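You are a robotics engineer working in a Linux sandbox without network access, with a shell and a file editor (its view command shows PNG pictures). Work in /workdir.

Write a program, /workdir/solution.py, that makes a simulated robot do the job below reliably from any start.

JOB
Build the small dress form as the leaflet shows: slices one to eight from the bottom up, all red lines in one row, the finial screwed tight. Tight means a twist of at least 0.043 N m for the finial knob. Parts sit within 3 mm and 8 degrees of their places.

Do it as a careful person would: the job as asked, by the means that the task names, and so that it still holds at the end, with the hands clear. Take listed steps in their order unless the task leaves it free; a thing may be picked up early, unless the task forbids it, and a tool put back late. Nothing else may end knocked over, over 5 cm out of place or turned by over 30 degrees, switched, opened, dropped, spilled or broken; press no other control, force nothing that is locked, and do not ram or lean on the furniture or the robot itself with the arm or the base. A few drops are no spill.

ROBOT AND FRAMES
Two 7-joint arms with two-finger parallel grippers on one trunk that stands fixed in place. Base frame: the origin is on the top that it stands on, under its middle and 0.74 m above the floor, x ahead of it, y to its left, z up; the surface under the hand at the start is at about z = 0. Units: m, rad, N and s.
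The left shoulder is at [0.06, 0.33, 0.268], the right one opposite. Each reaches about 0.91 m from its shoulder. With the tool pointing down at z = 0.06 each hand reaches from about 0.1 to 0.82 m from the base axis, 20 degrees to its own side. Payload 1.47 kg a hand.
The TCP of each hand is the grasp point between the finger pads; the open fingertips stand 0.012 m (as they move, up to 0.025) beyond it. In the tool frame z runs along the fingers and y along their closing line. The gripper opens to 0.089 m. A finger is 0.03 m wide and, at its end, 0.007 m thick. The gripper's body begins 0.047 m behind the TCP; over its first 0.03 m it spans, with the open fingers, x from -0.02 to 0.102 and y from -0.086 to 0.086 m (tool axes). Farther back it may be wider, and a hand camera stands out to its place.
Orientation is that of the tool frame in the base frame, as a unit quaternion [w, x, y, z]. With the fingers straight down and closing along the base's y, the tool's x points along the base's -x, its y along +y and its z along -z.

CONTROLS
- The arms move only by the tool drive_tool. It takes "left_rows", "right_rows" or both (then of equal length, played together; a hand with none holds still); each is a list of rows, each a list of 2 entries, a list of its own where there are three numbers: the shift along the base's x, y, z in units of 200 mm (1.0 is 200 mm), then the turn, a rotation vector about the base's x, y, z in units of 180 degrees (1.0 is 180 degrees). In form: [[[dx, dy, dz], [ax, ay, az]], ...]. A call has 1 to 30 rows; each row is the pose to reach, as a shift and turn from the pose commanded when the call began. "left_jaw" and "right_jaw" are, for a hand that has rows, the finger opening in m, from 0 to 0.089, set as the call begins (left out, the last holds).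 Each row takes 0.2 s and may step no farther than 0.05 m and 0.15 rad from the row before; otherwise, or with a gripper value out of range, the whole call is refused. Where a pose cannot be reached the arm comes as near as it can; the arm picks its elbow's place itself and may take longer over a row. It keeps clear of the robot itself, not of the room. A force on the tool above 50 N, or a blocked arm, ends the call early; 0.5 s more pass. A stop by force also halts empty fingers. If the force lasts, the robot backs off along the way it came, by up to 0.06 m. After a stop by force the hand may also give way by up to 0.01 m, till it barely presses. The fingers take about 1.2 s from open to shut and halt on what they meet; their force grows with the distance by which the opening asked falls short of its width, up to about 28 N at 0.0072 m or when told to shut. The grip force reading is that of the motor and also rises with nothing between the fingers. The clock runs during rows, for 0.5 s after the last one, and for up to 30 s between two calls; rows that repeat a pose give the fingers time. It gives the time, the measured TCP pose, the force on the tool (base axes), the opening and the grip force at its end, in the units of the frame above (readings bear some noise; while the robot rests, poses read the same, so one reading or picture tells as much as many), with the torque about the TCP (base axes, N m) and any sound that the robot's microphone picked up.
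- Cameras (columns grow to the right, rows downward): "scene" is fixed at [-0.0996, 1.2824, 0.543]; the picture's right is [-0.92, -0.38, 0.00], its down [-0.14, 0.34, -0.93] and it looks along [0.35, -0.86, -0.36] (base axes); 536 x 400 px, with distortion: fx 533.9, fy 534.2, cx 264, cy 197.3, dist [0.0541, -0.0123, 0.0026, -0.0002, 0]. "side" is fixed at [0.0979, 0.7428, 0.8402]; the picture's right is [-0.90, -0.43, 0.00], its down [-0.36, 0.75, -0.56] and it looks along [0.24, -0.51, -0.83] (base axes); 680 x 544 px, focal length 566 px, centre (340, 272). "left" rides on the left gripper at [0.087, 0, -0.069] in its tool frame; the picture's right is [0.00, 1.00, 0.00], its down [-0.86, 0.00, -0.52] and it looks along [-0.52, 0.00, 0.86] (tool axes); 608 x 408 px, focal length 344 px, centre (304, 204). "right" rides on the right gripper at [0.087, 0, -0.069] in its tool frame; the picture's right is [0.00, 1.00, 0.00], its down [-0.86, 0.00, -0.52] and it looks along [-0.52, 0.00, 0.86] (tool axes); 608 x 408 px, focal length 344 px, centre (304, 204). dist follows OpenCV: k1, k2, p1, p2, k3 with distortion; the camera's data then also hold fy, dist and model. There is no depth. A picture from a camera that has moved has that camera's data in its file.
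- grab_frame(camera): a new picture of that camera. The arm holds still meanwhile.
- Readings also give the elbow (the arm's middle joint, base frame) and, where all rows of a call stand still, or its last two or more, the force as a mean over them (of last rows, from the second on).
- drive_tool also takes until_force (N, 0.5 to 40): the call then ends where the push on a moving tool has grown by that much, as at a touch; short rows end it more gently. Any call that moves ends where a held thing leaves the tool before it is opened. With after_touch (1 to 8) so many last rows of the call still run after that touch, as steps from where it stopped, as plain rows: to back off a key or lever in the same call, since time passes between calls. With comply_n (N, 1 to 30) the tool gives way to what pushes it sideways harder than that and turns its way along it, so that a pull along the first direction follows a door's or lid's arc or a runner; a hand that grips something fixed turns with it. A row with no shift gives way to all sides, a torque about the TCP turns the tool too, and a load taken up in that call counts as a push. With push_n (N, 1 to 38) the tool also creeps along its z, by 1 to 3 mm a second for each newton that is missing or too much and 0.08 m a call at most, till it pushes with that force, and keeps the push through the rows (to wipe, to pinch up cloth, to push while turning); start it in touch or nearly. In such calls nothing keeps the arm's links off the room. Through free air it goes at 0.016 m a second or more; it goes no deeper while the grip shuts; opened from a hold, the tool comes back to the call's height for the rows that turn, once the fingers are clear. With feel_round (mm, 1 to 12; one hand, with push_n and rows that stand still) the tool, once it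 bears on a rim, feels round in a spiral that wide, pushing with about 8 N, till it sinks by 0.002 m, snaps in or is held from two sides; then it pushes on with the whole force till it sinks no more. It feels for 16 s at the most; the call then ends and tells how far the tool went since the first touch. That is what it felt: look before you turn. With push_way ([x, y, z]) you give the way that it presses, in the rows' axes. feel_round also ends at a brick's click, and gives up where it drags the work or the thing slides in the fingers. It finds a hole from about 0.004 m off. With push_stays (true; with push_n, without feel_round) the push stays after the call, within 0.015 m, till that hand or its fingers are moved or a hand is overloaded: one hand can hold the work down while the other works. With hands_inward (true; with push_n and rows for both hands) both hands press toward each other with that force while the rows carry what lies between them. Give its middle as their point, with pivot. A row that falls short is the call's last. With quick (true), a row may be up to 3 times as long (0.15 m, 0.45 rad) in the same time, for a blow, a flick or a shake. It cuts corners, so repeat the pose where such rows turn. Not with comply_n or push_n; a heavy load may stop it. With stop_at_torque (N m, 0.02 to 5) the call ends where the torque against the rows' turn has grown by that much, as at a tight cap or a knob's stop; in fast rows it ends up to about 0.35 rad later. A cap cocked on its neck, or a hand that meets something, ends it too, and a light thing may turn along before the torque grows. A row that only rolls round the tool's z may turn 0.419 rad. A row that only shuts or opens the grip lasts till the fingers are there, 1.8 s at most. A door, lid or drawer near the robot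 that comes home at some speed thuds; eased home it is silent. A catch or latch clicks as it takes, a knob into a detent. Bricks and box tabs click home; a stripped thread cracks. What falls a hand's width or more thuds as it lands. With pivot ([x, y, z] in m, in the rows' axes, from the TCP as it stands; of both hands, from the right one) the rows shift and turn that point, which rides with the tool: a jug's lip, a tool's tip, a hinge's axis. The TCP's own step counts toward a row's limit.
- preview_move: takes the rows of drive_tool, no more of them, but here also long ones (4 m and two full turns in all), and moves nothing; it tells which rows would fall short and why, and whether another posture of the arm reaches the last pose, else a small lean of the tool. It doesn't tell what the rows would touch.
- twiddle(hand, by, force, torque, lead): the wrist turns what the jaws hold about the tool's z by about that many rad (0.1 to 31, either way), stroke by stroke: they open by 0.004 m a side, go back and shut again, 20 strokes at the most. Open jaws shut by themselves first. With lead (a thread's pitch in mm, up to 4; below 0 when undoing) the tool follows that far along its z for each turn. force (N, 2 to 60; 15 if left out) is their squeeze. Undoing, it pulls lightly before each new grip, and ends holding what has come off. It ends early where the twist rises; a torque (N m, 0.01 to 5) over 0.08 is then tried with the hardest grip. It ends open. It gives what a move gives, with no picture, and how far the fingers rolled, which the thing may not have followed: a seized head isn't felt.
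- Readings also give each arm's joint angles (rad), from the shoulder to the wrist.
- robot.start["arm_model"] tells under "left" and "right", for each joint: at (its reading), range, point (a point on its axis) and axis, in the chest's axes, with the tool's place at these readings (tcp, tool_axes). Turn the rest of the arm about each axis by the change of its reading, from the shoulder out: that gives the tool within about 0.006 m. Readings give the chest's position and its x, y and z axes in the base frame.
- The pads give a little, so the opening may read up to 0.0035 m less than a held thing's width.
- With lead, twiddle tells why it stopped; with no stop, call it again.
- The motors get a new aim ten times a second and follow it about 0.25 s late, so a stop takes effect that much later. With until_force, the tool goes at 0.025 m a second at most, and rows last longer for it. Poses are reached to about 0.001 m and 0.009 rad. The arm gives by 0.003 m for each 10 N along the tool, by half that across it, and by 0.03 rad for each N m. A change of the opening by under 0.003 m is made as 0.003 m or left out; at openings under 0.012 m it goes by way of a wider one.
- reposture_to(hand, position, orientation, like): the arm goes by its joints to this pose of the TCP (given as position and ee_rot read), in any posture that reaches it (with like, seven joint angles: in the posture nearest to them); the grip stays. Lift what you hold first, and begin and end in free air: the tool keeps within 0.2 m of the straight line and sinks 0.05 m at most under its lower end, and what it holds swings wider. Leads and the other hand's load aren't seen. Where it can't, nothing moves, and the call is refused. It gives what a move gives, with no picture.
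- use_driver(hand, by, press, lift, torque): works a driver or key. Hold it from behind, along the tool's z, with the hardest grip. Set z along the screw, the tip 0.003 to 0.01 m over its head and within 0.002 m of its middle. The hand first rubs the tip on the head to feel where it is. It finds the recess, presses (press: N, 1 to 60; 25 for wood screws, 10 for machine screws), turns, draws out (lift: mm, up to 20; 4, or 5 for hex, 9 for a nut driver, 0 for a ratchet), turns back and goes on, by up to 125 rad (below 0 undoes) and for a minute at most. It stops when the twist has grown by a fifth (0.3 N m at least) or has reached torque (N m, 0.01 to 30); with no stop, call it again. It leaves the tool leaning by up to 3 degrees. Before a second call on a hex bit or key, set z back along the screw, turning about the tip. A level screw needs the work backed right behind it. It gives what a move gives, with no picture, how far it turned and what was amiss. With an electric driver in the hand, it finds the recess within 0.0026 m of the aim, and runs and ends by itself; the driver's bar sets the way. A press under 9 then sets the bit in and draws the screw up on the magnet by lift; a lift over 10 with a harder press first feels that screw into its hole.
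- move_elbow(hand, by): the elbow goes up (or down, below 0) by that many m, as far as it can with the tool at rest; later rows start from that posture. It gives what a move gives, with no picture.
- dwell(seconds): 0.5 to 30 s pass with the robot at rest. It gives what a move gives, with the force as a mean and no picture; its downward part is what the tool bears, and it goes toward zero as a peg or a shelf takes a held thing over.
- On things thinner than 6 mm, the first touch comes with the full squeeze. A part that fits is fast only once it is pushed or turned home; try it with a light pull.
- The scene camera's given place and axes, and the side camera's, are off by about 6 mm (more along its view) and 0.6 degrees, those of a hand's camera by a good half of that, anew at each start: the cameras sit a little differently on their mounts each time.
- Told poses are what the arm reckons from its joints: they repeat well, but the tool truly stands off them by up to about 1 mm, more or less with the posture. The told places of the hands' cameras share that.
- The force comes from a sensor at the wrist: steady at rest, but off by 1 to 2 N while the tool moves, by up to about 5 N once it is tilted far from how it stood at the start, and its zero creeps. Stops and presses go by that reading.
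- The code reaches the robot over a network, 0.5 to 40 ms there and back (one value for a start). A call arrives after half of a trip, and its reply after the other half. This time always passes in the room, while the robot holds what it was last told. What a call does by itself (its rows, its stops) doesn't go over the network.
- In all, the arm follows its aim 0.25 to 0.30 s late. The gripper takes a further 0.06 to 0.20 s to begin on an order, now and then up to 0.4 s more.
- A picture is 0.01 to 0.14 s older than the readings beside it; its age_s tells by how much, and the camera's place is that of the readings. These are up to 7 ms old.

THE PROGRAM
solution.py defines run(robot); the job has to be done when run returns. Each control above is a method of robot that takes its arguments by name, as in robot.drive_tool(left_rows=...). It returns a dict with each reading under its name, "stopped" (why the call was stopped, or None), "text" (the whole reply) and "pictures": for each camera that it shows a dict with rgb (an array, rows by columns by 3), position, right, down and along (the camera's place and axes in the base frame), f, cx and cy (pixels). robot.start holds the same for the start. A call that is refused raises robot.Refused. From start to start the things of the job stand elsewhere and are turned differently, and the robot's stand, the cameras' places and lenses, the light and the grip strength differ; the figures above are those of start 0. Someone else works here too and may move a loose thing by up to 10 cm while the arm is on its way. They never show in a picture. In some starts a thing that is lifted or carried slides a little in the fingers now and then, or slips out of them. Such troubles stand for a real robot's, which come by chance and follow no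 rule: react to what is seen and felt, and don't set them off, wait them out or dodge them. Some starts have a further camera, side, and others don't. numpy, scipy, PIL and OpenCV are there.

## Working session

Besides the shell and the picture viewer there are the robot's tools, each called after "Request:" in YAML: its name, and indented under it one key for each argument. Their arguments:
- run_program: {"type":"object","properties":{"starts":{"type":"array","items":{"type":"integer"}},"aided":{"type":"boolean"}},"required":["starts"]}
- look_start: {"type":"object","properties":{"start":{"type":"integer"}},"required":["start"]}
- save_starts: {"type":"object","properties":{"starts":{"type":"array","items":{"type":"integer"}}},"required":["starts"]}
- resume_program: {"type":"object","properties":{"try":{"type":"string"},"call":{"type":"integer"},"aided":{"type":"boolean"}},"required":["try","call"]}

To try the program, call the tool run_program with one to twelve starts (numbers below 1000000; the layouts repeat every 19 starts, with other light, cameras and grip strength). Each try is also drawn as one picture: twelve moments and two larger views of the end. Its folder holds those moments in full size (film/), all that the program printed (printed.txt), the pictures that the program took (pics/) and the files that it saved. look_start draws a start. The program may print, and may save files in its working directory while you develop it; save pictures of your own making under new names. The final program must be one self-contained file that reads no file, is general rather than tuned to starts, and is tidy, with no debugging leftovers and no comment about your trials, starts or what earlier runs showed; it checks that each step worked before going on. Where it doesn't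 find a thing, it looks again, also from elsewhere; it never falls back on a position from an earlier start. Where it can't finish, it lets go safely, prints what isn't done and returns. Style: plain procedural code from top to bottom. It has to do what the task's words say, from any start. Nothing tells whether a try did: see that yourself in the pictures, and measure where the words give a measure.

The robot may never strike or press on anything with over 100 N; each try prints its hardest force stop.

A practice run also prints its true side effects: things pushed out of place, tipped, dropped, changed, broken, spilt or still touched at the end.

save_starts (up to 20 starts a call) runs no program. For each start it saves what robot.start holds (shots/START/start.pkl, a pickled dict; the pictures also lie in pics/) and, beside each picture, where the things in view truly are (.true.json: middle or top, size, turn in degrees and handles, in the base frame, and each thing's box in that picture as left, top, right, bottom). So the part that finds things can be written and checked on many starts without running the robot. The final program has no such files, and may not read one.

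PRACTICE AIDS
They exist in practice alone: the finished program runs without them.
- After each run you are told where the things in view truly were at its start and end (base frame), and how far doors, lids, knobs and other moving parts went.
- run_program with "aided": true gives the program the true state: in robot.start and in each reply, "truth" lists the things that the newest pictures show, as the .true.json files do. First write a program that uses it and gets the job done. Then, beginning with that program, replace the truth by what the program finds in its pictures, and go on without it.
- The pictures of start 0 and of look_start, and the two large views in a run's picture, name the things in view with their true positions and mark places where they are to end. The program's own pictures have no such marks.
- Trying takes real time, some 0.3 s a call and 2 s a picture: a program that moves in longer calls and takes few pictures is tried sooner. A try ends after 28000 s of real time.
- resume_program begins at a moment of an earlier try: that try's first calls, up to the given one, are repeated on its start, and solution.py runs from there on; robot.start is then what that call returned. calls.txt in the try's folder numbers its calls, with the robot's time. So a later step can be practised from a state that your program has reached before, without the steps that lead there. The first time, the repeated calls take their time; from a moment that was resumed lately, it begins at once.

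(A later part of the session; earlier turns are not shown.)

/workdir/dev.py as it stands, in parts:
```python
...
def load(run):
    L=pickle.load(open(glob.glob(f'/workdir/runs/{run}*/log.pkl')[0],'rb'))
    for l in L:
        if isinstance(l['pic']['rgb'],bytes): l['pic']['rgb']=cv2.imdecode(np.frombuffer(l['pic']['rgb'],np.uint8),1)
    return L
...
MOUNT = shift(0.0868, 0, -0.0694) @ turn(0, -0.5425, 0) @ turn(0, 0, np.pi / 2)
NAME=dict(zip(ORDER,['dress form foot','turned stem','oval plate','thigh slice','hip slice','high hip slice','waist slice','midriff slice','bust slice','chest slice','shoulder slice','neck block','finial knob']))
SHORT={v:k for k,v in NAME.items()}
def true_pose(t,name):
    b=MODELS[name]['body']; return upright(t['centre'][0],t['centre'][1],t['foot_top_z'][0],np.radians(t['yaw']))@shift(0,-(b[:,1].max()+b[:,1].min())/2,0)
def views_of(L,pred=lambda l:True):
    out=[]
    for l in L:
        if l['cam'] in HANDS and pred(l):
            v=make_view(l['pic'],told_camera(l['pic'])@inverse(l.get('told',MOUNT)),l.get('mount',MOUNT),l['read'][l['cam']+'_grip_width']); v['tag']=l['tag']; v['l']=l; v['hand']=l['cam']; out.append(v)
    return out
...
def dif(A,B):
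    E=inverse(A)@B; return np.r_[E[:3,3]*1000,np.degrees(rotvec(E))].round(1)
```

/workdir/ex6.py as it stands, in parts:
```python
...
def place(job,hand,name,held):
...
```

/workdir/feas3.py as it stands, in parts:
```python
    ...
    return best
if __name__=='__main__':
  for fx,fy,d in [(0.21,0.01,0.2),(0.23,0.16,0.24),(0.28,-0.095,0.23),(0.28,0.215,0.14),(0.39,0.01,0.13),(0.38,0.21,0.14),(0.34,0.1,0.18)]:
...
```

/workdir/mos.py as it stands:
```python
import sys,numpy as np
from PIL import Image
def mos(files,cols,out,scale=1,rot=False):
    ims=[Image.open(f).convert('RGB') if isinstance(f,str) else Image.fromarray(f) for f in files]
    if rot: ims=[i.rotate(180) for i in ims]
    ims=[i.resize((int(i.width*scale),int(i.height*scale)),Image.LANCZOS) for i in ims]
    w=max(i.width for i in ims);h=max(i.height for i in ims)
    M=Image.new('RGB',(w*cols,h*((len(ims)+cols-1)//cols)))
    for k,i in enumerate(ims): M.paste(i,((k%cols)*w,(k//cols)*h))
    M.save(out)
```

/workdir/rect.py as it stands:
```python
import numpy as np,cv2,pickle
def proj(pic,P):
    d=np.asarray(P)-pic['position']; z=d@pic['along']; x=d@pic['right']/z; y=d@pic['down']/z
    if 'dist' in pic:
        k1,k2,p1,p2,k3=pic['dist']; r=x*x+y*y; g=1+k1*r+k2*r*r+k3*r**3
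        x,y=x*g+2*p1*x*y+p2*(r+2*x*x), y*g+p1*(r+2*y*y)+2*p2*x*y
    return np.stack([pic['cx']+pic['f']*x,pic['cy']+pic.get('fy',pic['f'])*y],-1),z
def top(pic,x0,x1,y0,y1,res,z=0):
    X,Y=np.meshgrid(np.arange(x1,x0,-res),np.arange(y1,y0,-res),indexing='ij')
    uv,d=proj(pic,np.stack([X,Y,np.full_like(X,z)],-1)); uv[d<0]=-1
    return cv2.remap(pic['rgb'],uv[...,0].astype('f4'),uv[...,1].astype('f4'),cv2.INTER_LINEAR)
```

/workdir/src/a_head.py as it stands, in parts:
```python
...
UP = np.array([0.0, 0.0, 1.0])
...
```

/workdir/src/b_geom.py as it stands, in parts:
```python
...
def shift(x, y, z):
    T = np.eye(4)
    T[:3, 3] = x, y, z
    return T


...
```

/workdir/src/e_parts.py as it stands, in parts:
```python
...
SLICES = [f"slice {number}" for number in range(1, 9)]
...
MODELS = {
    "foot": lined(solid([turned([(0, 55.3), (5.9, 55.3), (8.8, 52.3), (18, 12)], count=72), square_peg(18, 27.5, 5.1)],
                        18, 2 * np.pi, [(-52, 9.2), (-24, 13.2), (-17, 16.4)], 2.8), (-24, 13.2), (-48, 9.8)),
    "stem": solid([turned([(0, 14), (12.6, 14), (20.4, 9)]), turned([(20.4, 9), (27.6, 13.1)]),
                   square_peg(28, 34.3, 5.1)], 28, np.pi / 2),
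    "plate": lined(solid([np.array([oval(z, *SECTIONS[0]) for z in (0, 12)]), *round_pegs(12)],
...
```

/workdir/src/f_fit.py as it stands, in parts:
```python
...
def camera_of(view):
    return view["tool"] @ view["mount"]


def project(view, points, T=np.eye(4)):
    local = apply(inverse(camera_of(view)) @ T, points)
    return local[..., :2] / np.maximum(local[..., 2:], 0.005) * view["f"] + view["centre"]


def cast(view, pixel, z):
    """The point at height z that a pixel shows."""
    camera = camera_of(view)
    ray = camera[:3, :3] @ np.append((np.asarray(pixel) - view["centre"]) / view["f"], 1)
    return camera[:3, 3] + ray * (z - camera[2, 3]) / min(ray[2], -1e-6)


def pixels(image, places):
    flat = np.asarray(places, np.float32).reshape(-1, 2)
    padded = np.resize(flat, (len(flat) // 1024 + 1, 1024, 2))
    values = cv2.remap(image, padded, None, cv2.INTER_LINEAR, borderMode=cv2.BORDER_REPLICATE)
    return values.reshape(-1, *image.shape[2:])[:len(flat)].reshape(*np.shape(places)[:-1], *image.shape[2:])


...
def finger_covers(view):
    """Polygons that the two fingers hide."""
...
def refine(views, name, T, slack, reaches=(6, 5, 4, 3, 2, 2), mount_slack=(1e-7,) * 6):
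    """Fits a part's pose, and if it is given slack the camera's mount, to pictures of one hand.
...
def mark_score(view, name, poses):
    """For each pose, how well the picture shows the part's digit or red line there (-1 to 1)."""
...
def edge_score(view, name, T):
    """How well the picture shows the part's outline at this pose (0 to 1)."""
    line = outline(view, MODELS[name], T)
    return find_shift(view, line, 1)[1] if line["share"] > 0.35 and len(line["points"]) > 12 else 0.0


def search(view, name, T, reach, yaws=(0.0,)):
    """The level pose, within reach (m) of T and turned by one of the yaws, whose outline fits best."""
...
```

View /workdir/v/a.png

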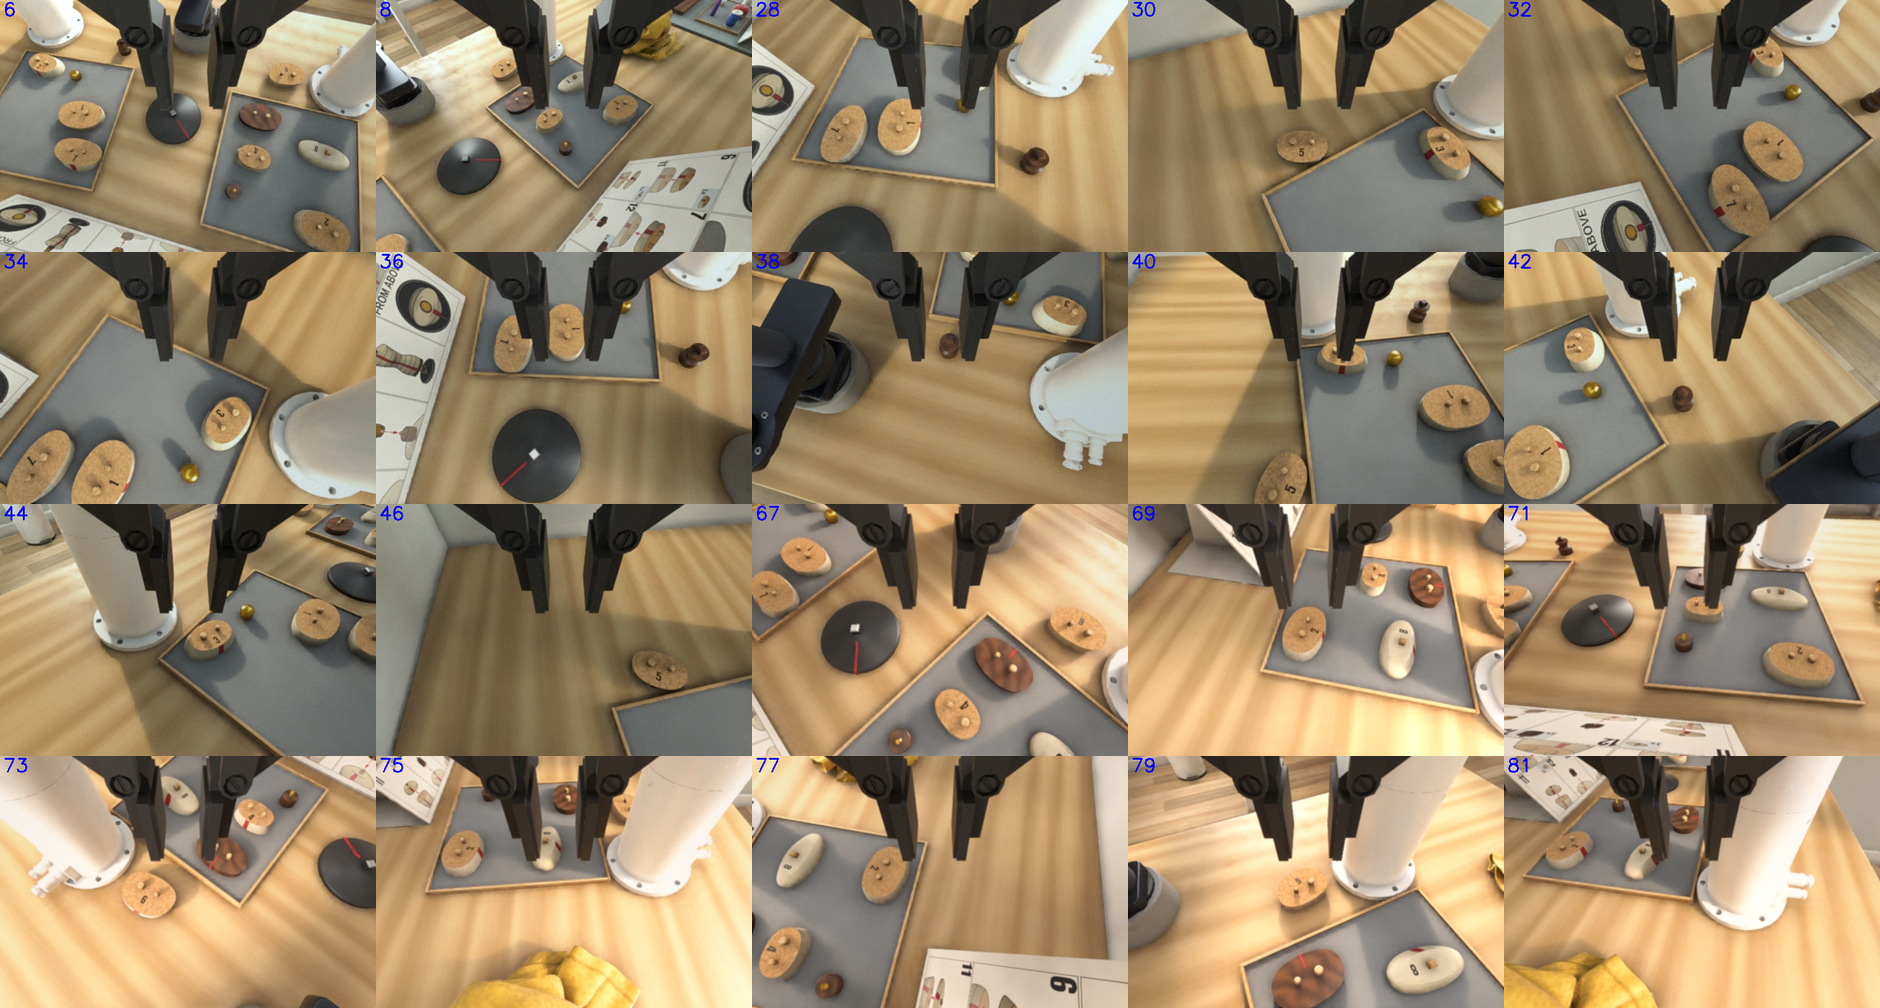

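```bash
cd /workdir && cat > src/g_find.py <<'E'


# ---------------------------------------------------------------- recognising parts

def dark_spots(view, channel, size):
    """The pixels at the middle of dark patches of about this radius, the darkest first."""
    distance = camera_of(view)[2, 3] * 1.15
    sigma = 0.6 * size * view["f"] / distance
    weight = np.ones(view["rgb"].shape[:2], np.float32)
    for cover in finger_covers(view):
        cv2.fillConvexPoly(weight, np.round(cover).astype(np.int32), 0.0)
    weight = cv2.erode(weight, np.ones((7, 7)))
    shade = np.log(view["rgb"][..., channel] + 12) * weight
    wide, narrow = (cv2.GaussianBlur(shade, (0, 0), s) / (cv2.GaussianBlur(weight, (0, 0), s) + 1e-4)
                    for s in (2 * sigma, sigma))
    depth = (wide - narrow) * weight
    span = 2 * int(1.5 * sigma) + 1
    rows, columns = np.nonzero((depth == cv2.dilate(depth, np.ones((span, span)))) & (depth > 0.03))
    return np.column_stack([columns, rows])[np.argsort(-depth[rows, columns])]


def level_poses(places, yaws):
    poses = np.tile(np.eye(4), (len(places), len(yaws), 1, 1))
    poses[..., :3, :3] = Rotation.from_rotvec(np.outer(yaws, UP)).as_matrix()
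    poses[..., :3, 3] = np.asarray(places)[:, None]
    return poses.reshape(-1, 4, 4)


def measure(views, name, T, reach):
    """Fits a part that stands level within reach of T to the views."""
    keyed = MODELS[name]["period"] > 0
    T = search(views[-1], name, T, reach, np.radians([0, -5, 5, -10, 10]) if keyed else [0])
    return refine(views, name, T, [0.003, 0.003, 0.003, 0.002, 0.002, 0.1 if keyed else 1e-5])[0]


def slice_guesses(view, place):
    """Names and poses of the slices whose digit may be the dark patch at this place."""
    places = place + np.mgrid[-1:2, -1:2, :1].reshape(3, -1).T * 0.0014
    poses = level_poses(places, np.arange(36) * np.pi / 18)
    guesses = []
    for name in SLICES:
        tries = poses @ shift(*-MODELS[name]["mark"].mean(0))
        scores = mark_score(view, name, tries)
        first = scores.argmax()
        second = np.argmax(scores * (tries[:, :3, 0] @ tries[first, :3, 0] < 0))
        guesses += [(scores[k], name, tries[k]) for k in (first, second)]
    guesses.sort(key=lambda guess: -guess[0])
    return [(name, T) for score, name, T in guesses[:5] if score > max(0.45, guesses[0][0] - 0.2)]


def outline_guess(view, name, place):
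    """The pose at which a dark part would best explain the dark patch at this place."""
    model = MODELS[name]
    T = shift(*place - model["rise"] / 2 * UP)
    T = search(view, name, T, 0.4 * model["radius"] + 0.003, np.arange(12 if name == "plate" else 1) * np.pi / 12)
    if name == "stem":
        return search(view, name, T, 0.001, np.arange(6) * np.pi / 12)
    if model["period"]:
        tries = T @ level_poses(np.zeros((1, 3)), np.arange(120) * np.pi / 60 if name == "foot" else [0, np.pi])
        return tries[mark_score(view, name, tries).argmax()]
    return T
E
cat > t3.py <<'E'
from dev import *
np.set_printoptions(suppress=True,linewidth=170,precision=2)
def survey_views(run):
    L=load(run); last={l['cam']:l['mount'] for l in L}; V=views_of(L,lambda l:l['tag'] in('survey','find'))
    for v in V:
        if v['tag']=='survey': v['mount']=last[v['hand']]
        v['truth']={SHORT[t['name']]:true_pose(t,SHORT[t['name']]) for t in v['l']['read']['truth'] if t['name'] in SHORT}
    return V
def body_colour(v,name,T):
    b=MODELS[name]['body']; c=b.mean(0); p=project(v,c+0.6*(b-c),T); return np.median(pixels(v['rgb'],p),0)
if __name__=='__main__':
  for run in sys.argv[1:]:
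    for v in survey_views(run):
        t0=time.time(); eye=camera_of(v)[:3,3]; out=[]
        for ch,size,names in ((0,0.005,None),(2,0.013,['stem','neck block','finial']),(2,0.03,['plate']),(2,0.05,['foot'])):
            n=0
            for px in dark_spots(v,ch,size):
                p=cast(v,px,0.021 if names is None else 0.012); r=p-eye
                if np.linalg.norm(r)>0.45 or r[2]>-0.6*np.linalg.norm(r): continue
                n+=1
                for name,T in slice_guesses(v,p) if names is None else [(m,outline_guess(v,m,p)) for m in names]:
                    if edge_score(v,name,search(v,name,T,0.004))<0.2: continue
                    T=measure([v],name,T,0.004); e=edge_score(v,name,T); m=mark_score(v,name,T[None])[0] if 'mark' in MODELS[name] else 0
                    d=dif(v['truth'][name],T) if name in v['truth'] else np.full(6,99.); ok=np.hypot(*d[:2])<8 and (MODELS[name]['period']<2 or abs(d[5])<15)
                    if ok or e>0.3: out.append('%s%s e%.2f m%.2f %s'%('+' if ok else '   -',name,e,m,body_colour(v,name,T).round() if 'slice' not in name else ''))
        print(v['l']['n'],'%.1fs'%(time.time()-t0),'; '.join(out))
E
python3 t3.py 013_start26 | cut -c1-1200
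```

```text
6 9.5s    -slice 6 e0.30 m-0.32 ;    -slice 8 e0.35 m0.23 ; +slice 8 e0.63 m0.93 ;    -slice 6 e0.35 m-0.33 ;    -slice 4 e0.43 m-0.25 ;    -slice 6 e0.35 m0.10 ;    -slice 6 e0.40 m-0.16 ;    -slice 1 e0.56 m0.37 ; +slice 2 e0.62 m0.92 ;    -slice 8 e0.32 m0.04 ;    -slice 4 e0.33 m0.46 ;    -slice 4 e0.31 m-0.37 ; +slice 4 e0.58 m0.93 ;    -slice 8 e0.31 m0.20 ;    -slice 8 e0.36 m-0.17 ;    -slice 5 e0.48 m-0.21 ;    -slice 6 e0.36 m-0.03 ;    -slice 6 e0.33 m-0.21 ;    -slice 4 e0.32 m0.27 ;    -slice 4 e0.33 m0.39 ;    -slice 8 e0.31 m0.26 ;    -slice 6 e0.31 m-0.20 ;    -slice 6 e0.39 m-0.07 ;    -slice 4 e0.35 m0.01 ;    -slice 8 e0.33 m-0.05 ;    -slice 1 e0.31 m-0.27 ;    -slice 4 e0.33 m0.37 ;    -slice 6 e0.31 m0.21 ;    -slice 6 e0.33 m0.09 ;    -slice 8 e0.35 m0.03 ;    -slice 6 e0.32 m0.24 ;    -slice 6 e0.31 m0.29 ;    -slice 1 e0.47 m0.47 ;    -slice 1 e0.30 m-0.29 ;    -slice 2 e0.45 m0.25 ;    -slice 7 e0.37 m0.20 ;    -slice 1 e0.31 m0.14 ;    -slice 8 e0.36 m0.00 ;    -slice 8 e0.31 m-0.03 ;    -slice 8 e0.31 m0.09 ;    -slice 8 e0.31 m0.09 ;    -slice 8 e0.31 m-0.27 ;    -slice 6 e0.38 m0.23 ;    -slice 4 e0.32 m0.03 ;    -slice 3 e0.33 m-0.24 ;    -slice 7 e0.
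8 6.4s    -slice 6 e0.30 m-0.25 ;    -slice 4 e0.35 m0.06 ;    -slice 6 e0.34 m0.04 ;    -slice 6 e0.40 m0.01 ;    -slice 4 e0.30 m-0.04 ; +slice 4 e0.52 m0.88 ;    -slice 8 e0.32 m-0.15 ;    -slice 6 e0.32 m0.01 ;    -slice 3 e0.33 m0.10 ;    -neck block e0.30 m0.00 [117.  99.  82.];    -finial e0.45 m0.00 [111.  89.  60.];    -finial e0.41 m0.00 [113.  93.  63.];    -stem e0.45 m0.00 [80. 67. 51.]; +neck block e0.61 m0.00 [87. 72. 59.];    -finial e0.42 m0.00 [84. 69. 52.];    -stem e0.30 m0.00 [179. 173. 156.];    -neck block e0.30 m0.00 [179. 172. 151.];    -finial e0.37 m0.00 [192. 188. 175.];    -finial e0.37 m0.00 [116. 106.  86.];    -finial e0.34 m0.00 [61. 63. 62.];    -finial e0.44 m0.00 [94. 96. 89.];    -neck block e0.34 m0.00 [156. 128.  84.];    -finial e0.41 m0.00 [146. 136. 113.];    -stem e0.31 m0.00 [168. 165. 150.];    -neck block e0.30 m0.00 [157. 146. 126.];    -finial e0.34 m0.00 [160. 149. 125.];    -finial e0.32 m0.00 [66. 70. 70.];    -stem e0.32 m0.00 [199. 158. 103.];    -neck block e0.39 m0.00 [196. 156. 103.];    -finial e0.51 m0.00 [197. 156. 102.];    -plate e0.37 m-0.01 [178. 175. 162.];    -plate e0.33 m-0.12 [50. 52. 50.];    -plate e0.41 m0.69 [6
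28 4.9s    -slice 8 e0.35 m-0.02 ;    -slice 8 e0.31 m0.14 ;    -slice 6 e0.35 m0.35 ;    -slice 8 e0.34 m0.47 ;    -slice 6 e0.30 m0.41 ;    -slice 1 e0.44 m0.21 ;    -slice 7 e0.31 m-0.18 ;    -slice 2 e0.41 m-0.27 ; +slice 7 e0.67 m0.97 ;    -slice 8 e0.31 m0.24 ; +slice 1 e0.68 m0.95 ;    -slice 7 e0.44 m0.72 ;    -slice 6 e0.42 m0.04 ;    -slice 6 e0.32 m-0.11 ;    -slice 7 e0.33 m0.36 ;    -slice 1 e0.33 m-0.11 ;    -slice 7 e0.33 m0.08 ;    -slice 6 e0.38 m-0.39 ;    -slice 6 e0.36 m-0.37 ;    -slice 6 e0.35 m0.26 ;    -slice 4 e0.32 m0.04 ; +stem e0.53 m0.00 [78. 53. 36.];    -neck block e0.44 m0.00 [74. 50. 33.];    -finial e0.50 m0.00 [84. 60. 44.];    -neck block e0.44 m0.00 [69. 69. 66.];    -neck block e0.38 m0.00 [70. 52. 51.];    -finial e0.31 m0.00 [115.  88.  74.];    -finial e0.44 m0.00 [91. 75. 51.];    -neck block e0.42 m0.00 [83. 68. 38.];    -finial e0.34 m0.00 [163. 132.  88.];    -stem e0.31 m0.00 [210. 166. 108.];    -neck block e0.32 m0.00 [210. 165. 108.];    -finial e0.36 m0.00 [209. 164. 106.];    -stem e0.30 m0.00 [202. 159. 102.];    -plate e0.32 m0.02 [144. 119.  82.];    -plate e0.35 m0.03 [50. 53. 51.];    -plate e0.45 m-0.04 [158. 150. 122.];    -
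30 3.6s    -slice 6 e0.41 m0.22 ;    -slice 8 e0.31 m0.04 ;    -slice 6 e0.31 m-0.05 ;    -slice 8 e0.31 m-0.05 ; +slice 5 e0.54 m0.90 ;    -slice 6 e0.39 m0.34 ;    -slice 4 e0.40 m-0.05 ; +slice 3 e0.59 m0.96 ;    -slice 5 e0.38 m0.76 ;    -slice 2 e0.36 m0.47 ;    -slice 1 e0.35 m-0.14 ;    -slice 6 e0.39 m0.33 ;    -slice 5 e0.32 m0.03 ;    -slice 6 e0.40 m0.14 ;    -slice 4 e0.38 m0.43 ;    -stem e0.33 m0.00 [89. 71. 24.];    -neck block e0.39 m0.00 [123.  91.  23.]; +finial e0.60 m0.00 [125.  95.  25.];    -neck block e0.36 m0.00 [166. 131.  83.];    -stem e0.35 m0.00 [139. 114.  76.];    -neck block e0.32 m0.00 [193. 167. 125.];    -neck block e0.30 m0.00 [164. 149. 122.];    -finial e0.39 m0.00 [187. 146.  94.];    -finial e0.43 m0.00 [86. 92. 93.];    -plate e0.40 m0.11 [153. 123.  86.];    -plate e0.32 m-0.12 [134. 108.  73.];    -plate e0.32 m-0.02 [132. 109.  74.]
32 6.9s    -slice 8 e0.30 m-0.31 ;    -slice 5 e0.32 m0.51 ;    -slice 8 e0.31 m0.55 ;    -slice 6 e0.32 m0.50 ;    -slice 8 e0.45 m0.04 ;    -slice 8 e0.31 m-0.27 ;    -slice 4 e0.35 m0.24 ;    -slice 1 e0.41 m0.50 ;    -slice 2 e0.41 m0.41 ; +slice 7 e0.58 m0.95 ;    -slice 4 e0.36 m-0.04 ;    -slice 5 e0.33 m-0.16 ;    -slice 8 e0.43 m0.04 ;    -slice 6 e0.35 m-0.12 ; +slice 1 e0.67 m0.94 ;    -slice 7 e0.39 m0.15 ;    -slice 4 e0.36 m-0.08 ;    -slice 6 e0.34 m0.19 ;    -slice 4 e0.33 m-0.11 ;    -slice 3 e0.42 m-0.16 ;    -slice 8 e0.39 m0.08 ;    -slice 4 e0.30 m0.45 ;    -slice 8 e0.35 m0.27 ;    -slice 6 e0.34 m0.00 ;    -slice 1 e0.30 m0.41 ;    -slice 1 e0.31 m0.08 ;    -stem e0.32 m0.00 [81. 69. 24.];    -neck block e0.44 m0.00 [105.  79.  21.]; +finial e0.60 m0.00 [123.  93.  24.];    -stem e0.41 m0.00 [86. 70. 48.];    -neck block e0.56 m0.00 [51. 37. 25.];    -finial e0.53 m0.00 [57. 40.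 25.];    -stem e0.31 m0.00 [89. 89. 84.];    -finial e0.32 m0.00 [95. 49. 43.];    -stem e0.33 m0.00 [142. 134. 109.];    -neck block e0.33 m0.00 [141. 134. 109.];    -finial e0.36 m0.00 [154. 145. 119.];    -stem e0.35 m0.00 [78. 80. 71.];    -neck block e0.35 m0.00 [160. 160. 151.];
34 6.0s    -slice 4 e0.37 m0.31 ; +slice 1 e0.64 m0.97 ;    -slice 7 e0.33 m0.21 ;    -slice 1 e0.36 m0.84 ; +slice 7 e0.63 m0.97 ;    -slice 2 e0.43 m0.78 ;    -slice 8 e0.31 m-0.11 ;    -slice 8 e0.43 m0.28 ;    -slice 6 e0.31 m-0.34 ;    -slice 8 e0.35 m-0.10 ;    -slice 4 e0.33 m0.33 ;    -slice 6 e0.31 m-0.35 ;    -slice 6 e0.51 m-0.32 ;    -slice 1 e0.47 m0.03 ;    -slice 5 e0.58 m0.16 ;    -slice 4 e0.34 m-0.10 ;    -slice 8 e0.39 m0.07 ;    -slice 7 e0.30 m-0.01 ;    -slice 1 e0.30 m0.15 ;    -slice 4 e0.34 m-0.40 ;    -slice 7 e0.31 m-0.03 ;    -slice 8 e0.33 m0.27 ;    -slice 8 e0.31 m0.17 ;    -slice 8 e0.30 m-0.09 ;    -slice 8 e0.39 m-0.41 ;    -slice 6 e0.31 m0.13 ;    -neck block e0.32 m0.00 [48. 48. 47.];    -stem e0.41 m0.00 [123.  95.  36.];    -neck block e0.49 m0.00 [127.  96.  38.]; +finial e0.64 m0.00 [143. 115.  32.];    -finial e0.30 m0.00 [97. 80. 54.];    -finial e0.40 m0.00 [189. 159. 113.];    -finial e0.31 m0.00 [152. 124.  81.];    -finial e0.36 m0.00 [99. 98. 91.];    -finial e0.32 m0.00 [187. 147.  95.];    -finial e0.36 m0.00 [ 95. 101. 101.];    -stem e0.31 m0.00 [171. 135.  86.];    -neck block e0.34 m0.00 [178. 139.  87.];    -finial e0.43 m0.00 
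36 8.0s    -slice 8 e0.33 m0.23 ;    -slice 8 e0.31 m0.35 ;    -slice 6 e0.31 m0.05 ;    -slice 1 e0.46 m0.21 ;    -slice 2 e0.47 m-0.35 ;    -slice 1 e0.30 m-0.27 ;    -slice 8 e0.32 m0.01 ;    -slice 1 e0.35 m-0.25 ;    -slice 3 e0.35 m-0.27 ;    -slice 6 e0.34 m0.00 ;    -slice 7 e0.42 m-0.07 ;    -slice 4 e0.35 m-0.14 ;    -slice 1 e0.30 m-0.05 ;    -slice 4 e0.35 m0.51 ; +slice 1 e0.58 m0.96 ;    -slice 7 e0.40 m0.08 ;    -slice 7 e0.31 m0.64 ;    -slice 8 e0.31 m-0.40 ;    -slice 3 e0.36 m0.07 ;    -slice 4 e0.43 m0.01 ;    -slice 4 e0.43 m-0.34 ;    -slice 1 e0.32 m0.29 ;    -slice 7 e0.30 m-0.14 ;    -slice 1 e0.45 m-0.32 ;    -slice 7 e0.47 m-0.22 ;    -slice 7 e0.30 m-0.23 ;    -slice 8 e0.31 m0.16 ;    -slice 1 e0.30 m-0.17 ;    -stem e0.41 m0.00 [73. 59. 53.];    -finial e0.31 m0.00 [48. 46. 44.]; +stem e0.50 m0.00 [59. 41. 29.];    -neck block e0.48 m0.00 [67. 47. 31.];    -finial e0.54 m0.00 [76. 54. 40.]; +stem e0.52 m0.00 [59. 41. 29.];    -neck block e0.39 m0.00 [59. 43. 31.];    -finial e0.44 m0.00 [58. 41. 28.];    -stem e0.31 m0.00 [60. 60. 54.];    -neck block e0.35 m0.00 [99. 87. 73.];    -stem e0.38 m0.00 [122. 113.  93.];    -neck block e0.42 m0.00 [130. 117
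38 6.9s    -slice 8 e0.32 m-0.12 ;    -slice 4 e0.33 m0.25 ;    -slice 8 e0.32 m0.47 ;    -slice 6 e0.33 m0.06 ;    -slice 7 e0.34 m0.25 ;    -slice 4 e0.47 m0.42 ;    -slice 8 e0.37 m0.33 ;    -slice 6 e0.31 m0.38 ;    -slice 8 e0.40 m-0.21 ;    -slice 8 e0.33 m0.43 ;    -slice 4 e0.40 m0.38 ;    -slice 8 e0.33 m0.20 ;    -slice 1 e0.39 m-0.18 ;    -slice 5 e0.51 m0.77 ;    -slice 2 e0.37 m0.06 ;    -slice 6 e0.35 m0.14 ;    -slice 8 e0.31 m0.08 ;    -slice 7 e0.33 m0.33 ;    -slice 4 e0.34 m-0.15 ;    -stem e0.31 m0.00 [56. 56. 51.];    -stem e0.32 m0.00 [84. 77. 51.];    -neck block e0.43 m0.00 [66. 51. 25.]; +finial e0.55 m0.00 [81. 64. 30.];    -stem e0.32 m0.00 [16. 17. 19.];    -finial e0.36 m0.00 [16. 19. 23.];    -finial e0.31 m0.00 [15. 18. 17.];    -finial e0.33 m0.00 [113.  89.  57.];    -finial e0.34 m0.00 [39. 40. 38.]; +stem e0.56 m0.00 [87. 61. 47.];    -neck block e0.41 m0.00 [90. 62. 46.];    -finial e0.42 m0.00 [83. 59. 46.];    -neck block e0.39 m0.00 [38. 42. 48.];    -finial e0.50 m0.00 [40. 43. 50.];    -finial e0.49 m0.00 [139. 114.  75.];    -stem e0.35 m0.00 [167. 161. 146.];    -finial e0.30 m0.00 [182. 188. 181.];    -finial e0.34 m0.00 [152. 118.  75.];
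40 5.5s    -slice 6 e0.31 m-0.07 ;    -slice 8 e0.33 m0.53 ;    -slice 4 e0.33 m0.42 ;    -slice 6 e0.36 m-0.00 ; +slice 5 e0.65 m0.92 ;    -slice 6 e0.43 m0.07 ;    -slice 8 e0.38 m-0.15 ;    -slice 6 e0.34 m0.11 ;    -slice 4 e0.31 m-0.28 ; +slice 1 e0.65 m0.96 ;    -slice 7 e0.41 m-0.18 ;    -slice 6 e0.32 m0.13 ;    -slice 6 e0.31 m-0.02 ;    -slice 7 e0.31 m-0.08 ;    -slice 4 e0.31 m-0.20 ;    -slice 6 e0.38 m0.03 ;    -slice 4 e0.32 m-0.38 ;    -slice 4 e0.34 m0.08 ;    -slice 7 e0.32 m-0.36 ;    -stem e0.53 m0.00 [61. 45. 30.];    -neck block e0.53 m0.00 [58. 38. 25.];    -finial e0.51 m0.00 [62. 43. 28.];    -stem e0.35 m0.00 [80. 75. 26.];    -neck block e0.44 m0.00 [113.  84.  24.]; +finial e0.63 m0.00 [132. 103.  26.];    -neck block e0.36 m0.00 [129. 120. 104.];    -finial e0.32 m0.00 [167. 132.  85.];    -stem e0.33 m0.00 [138. 108.  70.];    -finial e0.37 m0.00 [138. 109.  72.];    -finial e0.33 m0.00 [122. 101.  68.];    -stem e0.33 m0.00 [120.  95.  62.];    -neck block e0.38 m0.00 [122.  96.  63.];    -finial e0.37 m0.00 [119.  95.  62.];    -plate e0.33 m0.03 [143. 124.  96.];    -plate e0.40 m0.00 [105.  99.  77.];    -plate e0.43 m0.07 [148. 119.  78.];    -pla
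42 6.5s +slice 1 e0.68 m0.92 ;    -slice 8 e0.31 m0.38 ;    -slice 6 e0.32 m0.30 ;    -slice 4 e0.30 m-0.55 ;    -slice 4 e0.32 m-0.14 ;    -slice 8 e0.31 m-0.21 ;    -slice 4 e0.30 m-0.05 ;    -slice 6 e0.38 m0.10 ;    -slice 6 e0.33 m-0.26 ;    -slice 8 e0.36 m-0.43 ;    -slice 4 e0.37 m0.18 ;    -slice 6 e0.33 m-0.51 ;    -slice 6 e0.41 m0.13 ;    -slice 5 e0.47 m0.76 ;    -slice 1 e0.46 m0.60 ;    -slice 8 e0.32 m-0.33 ;    -slice 1 e0.36 m-0.12 ;    -slice 7 e0.31 m0.05 ;    -stem e0.37 m0.00 [112. 112.  63.];    -neck block e0.52 m0.00 [118.  95.  41.]; +finial e0.73 m0.00 [146. 117.  34.]; +stem e0.55 m0.00 [80. 57. 41.];    -neck block e0.43 m0.00 [84. 59. 44.];    -finial e0.46 m0.00 [88. 62. 45.];    -finial e0.36 m0.00 [89. 73. 50.];    -finial e0.39 m0.00 [35. 37. 40.];    -neck block e0.30 m0.00 [172. 139.  90.];    -finial e0.50 m0.00 [167. 136.  87.];    -neck block e0.31 m0.00 [139. 116.  77.];    -finial e0.32 m0.00 [139. 116.  77.];    -finial e0.32 m0.00 [139. 119.  86.];    -finial e0.31 m0.00 [88. 94. 95.];    -stem e0.32 m0.00 [166. 143.  94.];    -neck block e0.34 m0.00 [164. 134. 102.];    -stem e0.32 m0.00 [195. 154. 100.];    -neck block e0.31 m0.00 [186. 
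44 3.7s    -slice 8 e0.34 m0.02 ;    -slice 6 e0.35 m-0.43 ;    -slice 5 e0.34 m0.53 ;    -slice 6 e0.38 m-0.02 ;    -slice 8 e0.39 m0.13 ;    -slice 4 e0.32 m0.26 ;    -slice 8 e0.33 m0.05 ;    -slice 6 e0.31 m0.31 ;    -slice 6 e0.32 m-0.29 ;    -slice 4 e0.34 m0.47 ;    -slice 8 e0.31 m0.37 ; +slice 1 e0.61 m0.90 ;    -slice 7 e0.39 m0.22 ;    -slice 2 e0.46 m-0.14 ;    -slice 4 e0.32 m-0.24 ; +slice 3 e0.56 m0.97 ;    -slice 5 e0.47 m0.82 ;    -stem e0.32 m0.00 [91. 75. 23.];    -neck block e0.40 m0.00 [110.  83.  23.]; +finial e0.58 m0.00 [129.  97.  26.];    -stem e0.33 m0.00 [62. 54. 40.];    -neck block e0.38 m0.00 [30. 27. 22.];    -neck block e0.37 m0.00 [136. 109.  73.];    -stem e0.32 m0.00 [112.  97.  72.];    -neck block e0.31 m0.00 [157. 128.  83.];    -finial e0.33 m0.00 [148. 145. 136.];    -finial e0.32 m0.00 [148. 117.  76.];    -plate e0.44 m-0.00 [139. 109.  70.];    -plate e0.35 m-0.01 [160. 126.  83.];    -plate e0.45 m0.35 [169. 133.  85.]
46 2.6s +slice 5 e0.57 m0.92 ;    -slice 6 e0.40 m0.03 ;    -slice 4 e0.38 m-0.02 ;    -slice 1 e0.32 m0.38 ;    -finial e0.30 m0.00 [75. 76. 70.];    -finial e0.30 m0.00 [120.  95.  62.];    -plate e0.42 m0.08 [130. 102.  66.]
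67 8.5s    -slice 8 e0.32 m-0.10 ;    -slice 6 e0.30 m-0.10 ;    -slice 6 e0.41 m0.05 ;    -slice 4 e0.34 m0.03 ;    -slice 6 e0.31 m-0.28 ;    -slice 6 e0.39 m-0.00 ;    -slice 8 e0.33 m-0.20 ; +slice 4 e0.74 m0.85 ;    -slice 6 e0.36 m-0.08 ;    -slice 5 e0.48 m-0.08 ;    -slice 6 e0.33 m-0.43 ;    -slice 4 e0.30 m0.23 ;    -slice 6 e0.33 m0.30 ;    -slice 8 e0.36 m0.07 ;    -slice 4 e0.38 m0.06 ;    -slice 6 e0.40 m0.63 ;    -slice 1 e0.32 m0.05 ;    -slice 1 e0.32 m0.18 ;    -slice 4 e0.31 m0.61 ;    -slice 4 e0.37 m0.12 ;    -slice 8 e0.31 m0.16 ;    -slice 7 e0.33 m0.13 ;    -slice 6 e0.31 m0.04 ;    -slice 4 e0.30 m-0.02 ;    -slice 6 e0.34 m0.10 ;    -slice 6 e0.52 m0.16 ;    -slice 8 e0.30 m0.02 ;    -slice 6 e0.34 m0.18 ;    -slice 4 e0.33 m-0.17 ;    -slice 6 e0.31 m0.25 ;    -slice 8 e0.33 m0.26 ;    -slice 6 e0.38 m-0.19 ;    -slice 3 e0.42 m0.55 ;    -slice 7 e0.41 m0.41 ;    -slice 8 e0.33 m0.28 ;    -slice 1 e0.48 m0.27 ;    -slice 2 e0.41 m0.20 ;    -slice 4 e0.31 m-0.15 ;    -slice 4 e0.33 m-0.01 ;    -slice 3 e0.37 m-0.04 ;    -slice 8 e0.36 m0.49 ;    -slice 8 e0.32 m0.16 ;    -slice 3 e0.30 m-0.06 ;    -slice 4 e0.33 m0.43 ;    -slice 6 e0.37 m-0.09 ; +slice 1 
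69 4.9s    -slice 8 e0.30 m0.35 ;    -slice 6 e0.30 m-0.01 ;    -slice 8 e0.42 m-0.14 ;    -slice 8 e0.36 m0.14 ;    -slice 6 e0.33 m0.33 ;    -slice 8 e0.34 m0.30 ;    -slice 8 e0.32 m0.09 ;    -slice 4 e0.33 m0.26 ; +slice 8 e0.69 m0.95 ;    -slice 7 e0.33 m0.12 ; +slice 2 e0.67 m0.90 ;    -slice 1 e0.59 m0.10 ;    -slice 5 e0.37 m-0.24 ;    -slice 6 e0.31 m0.42 ;    -slice 1 e0.32 m-0.24 ;    -slice 7 e0.37 m-0.13 ;    -slice 4 e0.33 m-0.10 ;    -slice 6 e0.41 m-0.31 ;    -slice 4 e0.33 m-0.25 ;    -slice 6 e0.40 m0.23 ;    -slice 5 e0.40 m0.19 ;    -slice 2 e0.34 m0.27 ;    -slice 3 e0.39 m0.28 ;    -slice 6 e0.32 m-0.30 ;    -slice 8 e0.38 m-0.04 ;    -slice 5 e0.37 m0.22 ;    -slice 7 e0.32 m0.39 ;    -slice 4 e0.34 m0.35 ;    -slice 8 e0.36 m-0.16 ;    -slice 8 e0.33 m-0.06 ;    -slice 1 e0.44 m-0.15 ;    -slice 8 e0.33 m0.27 ;    -slice 8 e0.41 m0.70 ;    -slice 6 e0.37 m-0.08 ;    -slice 8 e0.41 m-0.19 ;    -slice 3 e0.30 m-0.07 ;    -slice 8 e0.37 m0.08 ;    -slice 4 e0.39 m0.10 ;    -slice 3 e0.36 m0.61 ;    -slice 7 e0.39 m0.40 ;    -slice 8 e0.38 m-0.18 ;    -slice 6 e0.39 m0.28 ;    -slice 4 e0.40 m-0.00 ;    -slice 8 e0.35 m-0.13 ;    -slice 5 e0.39 m0.52 ; +slice 4 
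71 4.2s    -slice 5 e0.32 m-0.05 ;    -slice 4 e0.34 m-0.05 ;    -slice 6 e0.32 m0.08 ; +slice 2 e0.59 m0.92 ;    -slice 7 e0.50 m0.23 ;    -slice 3 e0.37 m0.30 ;    -slice 4 e0.43 m-0.36 ;    -slice 6 e0.34 m0.11 ;    -slice 8 e0.32 m-0.05 ;    -stem e0.36 m0.00 [88. 64. 47.]; +neck block e0.59 m0.00 [101.  75.  53.];    -finial e0.43 m0.00 [96. 71. 48.];    -stem e0.35 m0.00 [91. 87. 85.];    -neck block e0.34 m0.00 [167. 142. 125.];    -finial e0.34 m0.00 [169. 144. 128.];    -finial e0.32 m0.00 [78. 74. 70.];    -finial e0.34 m0.00 [192. 162. 138.];    -finial e0.31 m0.00 [89. 80. 71.];    -neck block e0.31 m0.00 [97. 77. 49.];    -finial e0.36 m0.00 [195. 168. 144.];    -neck block e0.30 m0.00 [176. 133.  87.];    -finial e0.37 m0.00 [187. 141.  92.];    -stem e0.33 m0.00 [131. 117.  98.];    -neck block e0.33 m0.00 [183. 164. 134.];    -neck block e0.30 m0.00 [191. 143.  93.];    -stem e0.34 m0.00 [136. 121. 104.];    -finial e0.39 m0.00 [234. 217. 199.];    -finial e0.34 m0.00 [239. 223. 205.];    -plate e0.38 m0.04 [58. 53. 48.]; +plate e0.59 m-0.05 [77. 60. 47.];    -plate e0.31 m-0.00 [127. 116.  91.]; +foot e0.70 m0.94 [71. 65. 59.]
73 5.3s +slice 6 e0.57 m0.89 ;    -slice 8 e0.38 m0.35 ;    -slice 4 e0.33 m-0.22 ;    -slice 6 e0.38 m-0.15 ;    -slice 8 e0.32 m0.53 ;    -slice 8 e0.43 m-0.07 ; +slice 4 e0.59 m0.91 ;    -slice 8 e0.30 m0.15 ;    -slice 6 e0.42 m-0.08 ;    -slice 1 e0.31 m0.45 ;    -slice 5 e0.42 m0.44 ;    -slice 4 e0.32 m-0.07 ;    -slice 8 e0.31 m0.05 ;    -slice 6 e0.39 m-0.13 ;    -slice 6 e0.32 m0.20 ;    -slice 5 e0.34 m-0.25 ; +slice 8 e0.66 m0.90 ;    -slice 6 e0.37 m-0.08 ;    -slice 4 e0.31 m0.35 ;    -slice 6 e0.34 m0.05 ;    -slice 1 e0.33 m-0.21 ;    -slice 4 e0.39 m-0.34 ;    -slice 6 e0.39 m0.25 ;    -slice 5 e0.37 m-0.32 ;    -slice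 6 e0.35 m0.19 ;    -slice 6 e0.31 m0.06 ;    -slice 8 e0.31 m-0.44 ;    -slice 4 e0.42 m0.27 ;    -slice 6 e0.45 m-0.10 ;    -slice 8 e0.30 m-0.33 ;    -stem e0.35 m0.00 [87. 57. 37.]; +neck block e0.61 m0.00 [101.  69.  49.];    -finial e0.47 m0.00 [112.  76.  49.];    -stem e0.35 m0.00 [102.  89.  79.];    -finial e0.44 m0.00 [102.  95.  88.];    -finial e0.50 m0.00 [55. 53. 57.];    -stem e0.34 m0.00 [142.  95.  70.];    -finial e0.32 m0.00 [142.  92.  65.];    -stem e0.31 m0.00 [216. 175. 136.];    -finial e0.30 m0.00 [213. 167. 113.];    -stem e
75 3.8s    -slice 6 e0.35 m-0.10 ;    -slice 4 e0.43 m0.11 ;    -slice 6 e0.32 m-0.01 ;    -slice 6 e0.32 m0.21 ;    -slice 8 e0.34 m0.21 ;    -slice 8 e0.30 m0.38 ;    -slice 6 e0.36 m-0.34 ;    -slice 8 e0.31 m0.14 ; +slice 2 e0.61 m0.92 ;    -slice 7 e0.47 m0.25 ;    -slice 3 e0.38 m0.30 ; +slice 8 e0.57 m0.89 ;    -slice 6 e0.31 m-0.21 ;    -stem e0.43 m0.00 [131.  98.  66.];    -neck block e0.41 m0.00 [156. 119.  76.];    -finial e0.37 m0.00 [130.  97.  66.];    -stem e0.30 m0.00 [244. 183.  70.];    -neck block e0.31 m0.00 [249. 191.  74.];    -finial e0.36 m0.00 [214. 156.  56.];    -neck block e0.33 m0.00 [102.  89.  68.];    -finial e0.38 m0.00 [101.  90.  68.];    -neck block e0.32 m0.00 [156. 114.  48.];    -finial e0.38 m0.00 [151. 109.  47.];    -stem e0.31 m0.00 [124.  78.  52.];    -neck block e0.33 m0.00 [124.  80.  55.];    -finial e0.32 m0.00 [255. 206.  94.];    -finial e0.38 m0.00 [241. 190. 130.];    -finial e0.30 m0.00 [108. 100.  95.];    -plate e0.32 m0.25 [248. 190.  83.];    -plate e0.32 m-0.03 [220. 167.  67.];    -plate e0.36 m0.09 [188. 141.  92.];    -foot e0.34 m0.29 [173. 135.  91.]
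77 6.9s    -slice 6 e0.34 m-0.05 ; +slice 4 e0.59 m0.95 ;    -slice 6 e0.32 m0.43 ;    -slice 8 e0.32 m-0.16 ;    -slice 5 e0.39 m-0.24 ; +slice 8 e0.61 m0.95 ;    -slice 4 e0.37 m0.36 ;    -slice 6 e0.34 m-0.35 ;    -slice 4 e0.30 m0.33 ;    -slice 6 e0.31 m0.27 ;    -slice 4 e0.35 m-0.14 ;    -slice 1 e0.30 m-0.14 ;    -slice 1 e0.32 m0.11 ;    -slice 4 e0.32 m-0.06 ; +slice 2 e0.61 m0.94 ;    -slice 1 e0.57 m0.66 ;    -neck block e0.33 m0.00 [54. 47. 41.];    -finial e0.58 m0.00 [72. 64. 57.];    -stem e0.40 m0.00 [86. 62. 45.]; +neck block e0.61 m0.00 [94. 66. 49.];    -finial e0.42 m0.00 [92. 65. 45.];    -neck block e0.32 m0.00 [148. 115.  79.];    -finial e0.42 m0.00 [144.  98.  42.];    -stem e0.33 m0.00 [190. 169. 138.];    -stem e0.36 m0.00 [183. 153. 120.];    -neck block e0.36 m0.00 [183. 154. 129.];    -finial e0.51 m0.00 [181. 154. 129.];    -stem e0.32 m0.00 [179. 160. 130.];    -stem e0.34 m0.00 [199. 167. 136.];    -neck block e0.34 m0.00 [198. 165. 133.];    -finial e0.42 m0.00 [206. 172. 137.];    -stem e0.32 m0.00 [187. 137.  90.];    -neck block e0.36 m0.00 [207. 151.  96.];    -finial e0.42 m0.00 [211. 155.  99.];    -stem e0.34 m0.00 [188. 170. 141.];    -nec
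79 5.7s    -slice 8 e0.33 m0.18 ;    -slice 4 e0.30 m-0.03 ; +slice 8 e0.70 m0.95 ;    -slice 6 e0.33 m-0.37 ;    -slice 5 e0.32 m0.42 ;    -slice 4 e0.33 m0.52 ;    -slice 6 e0.39 m-0.02 ;    -slice 8 e0.35 m0.40 ;    -slice 8 e0.37 m0.08 ; +slice 6 e0.50 m0.83 ;    -slice 8 e0.38 m-0.36 ;    -slice 1 e0.32 m-0.10 ;    -slice 6 e0.31 m0.43 ;    -neck block e0.38 m0.00 [131.  92.  34.];    -neck block e0.36 m0.00 [34. 32. 32.];    -finial e0.39 m0.00 [30. 27. 24.];    -finial e0.43 m0.00 [49. 44. 43.];    -stem e0.35 m0.00 [150. 112.  74.];    -neck block e0.30 m0.00 [148. 111.  74.];    -finial e0.30 m0.00 [250. 186. 118.];    -finial e0.32 m0.00 [136.  88.  63.];    -finial e0.36 m0.00 [154. 103.  78.];    -stem e0.30 m0.00 [117.  80.  60.];    -neck block e0.31 m0.00 [137.  89.  62.];    -finial e0.38 m0.00 [136.  86.  61.];    -stem e0.31 m0.00 [242. 178. 113.];    -finial e0.32 m0.00 [131.  99.  67.];    -finial e0.32 m0.00 [236. 176. 112.];    -stem e0.32 m0.00 [219. 197. 165.];    -neck block e0.37 m0.00 [208. 187. 157.];    -finial e0.40 m0.00 [189. 161. 128.];    -stem e0.34 m0.00 [241. 217. 181.];    -neck block e0.39 m0.00 [241. 218. 181.];    -finial e0.36 m0.00 [241. 2
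81 3.4s    -slice 8 e0.42 m0.47 ;    -slice 8 e0.30 m-0.08 ;    -finial e0.32 m0.00 [156. 110.  46.];    -finial e0.35 m0.00 [172. 127.  53.];    -stem e0.31 m0.00 [129. 100.  77.];    -neck block e0.30 m0.00 [104.  99.  92.];    -finial e0.35 m0.00 [219. 166. 110.];    -finial e0.35 m0.00 [234. 180. 118.];    -finial e0.30 m0.00 [255. 203.  90.];    -finial e0.30 m0.00 [149. 114.  75.]
```

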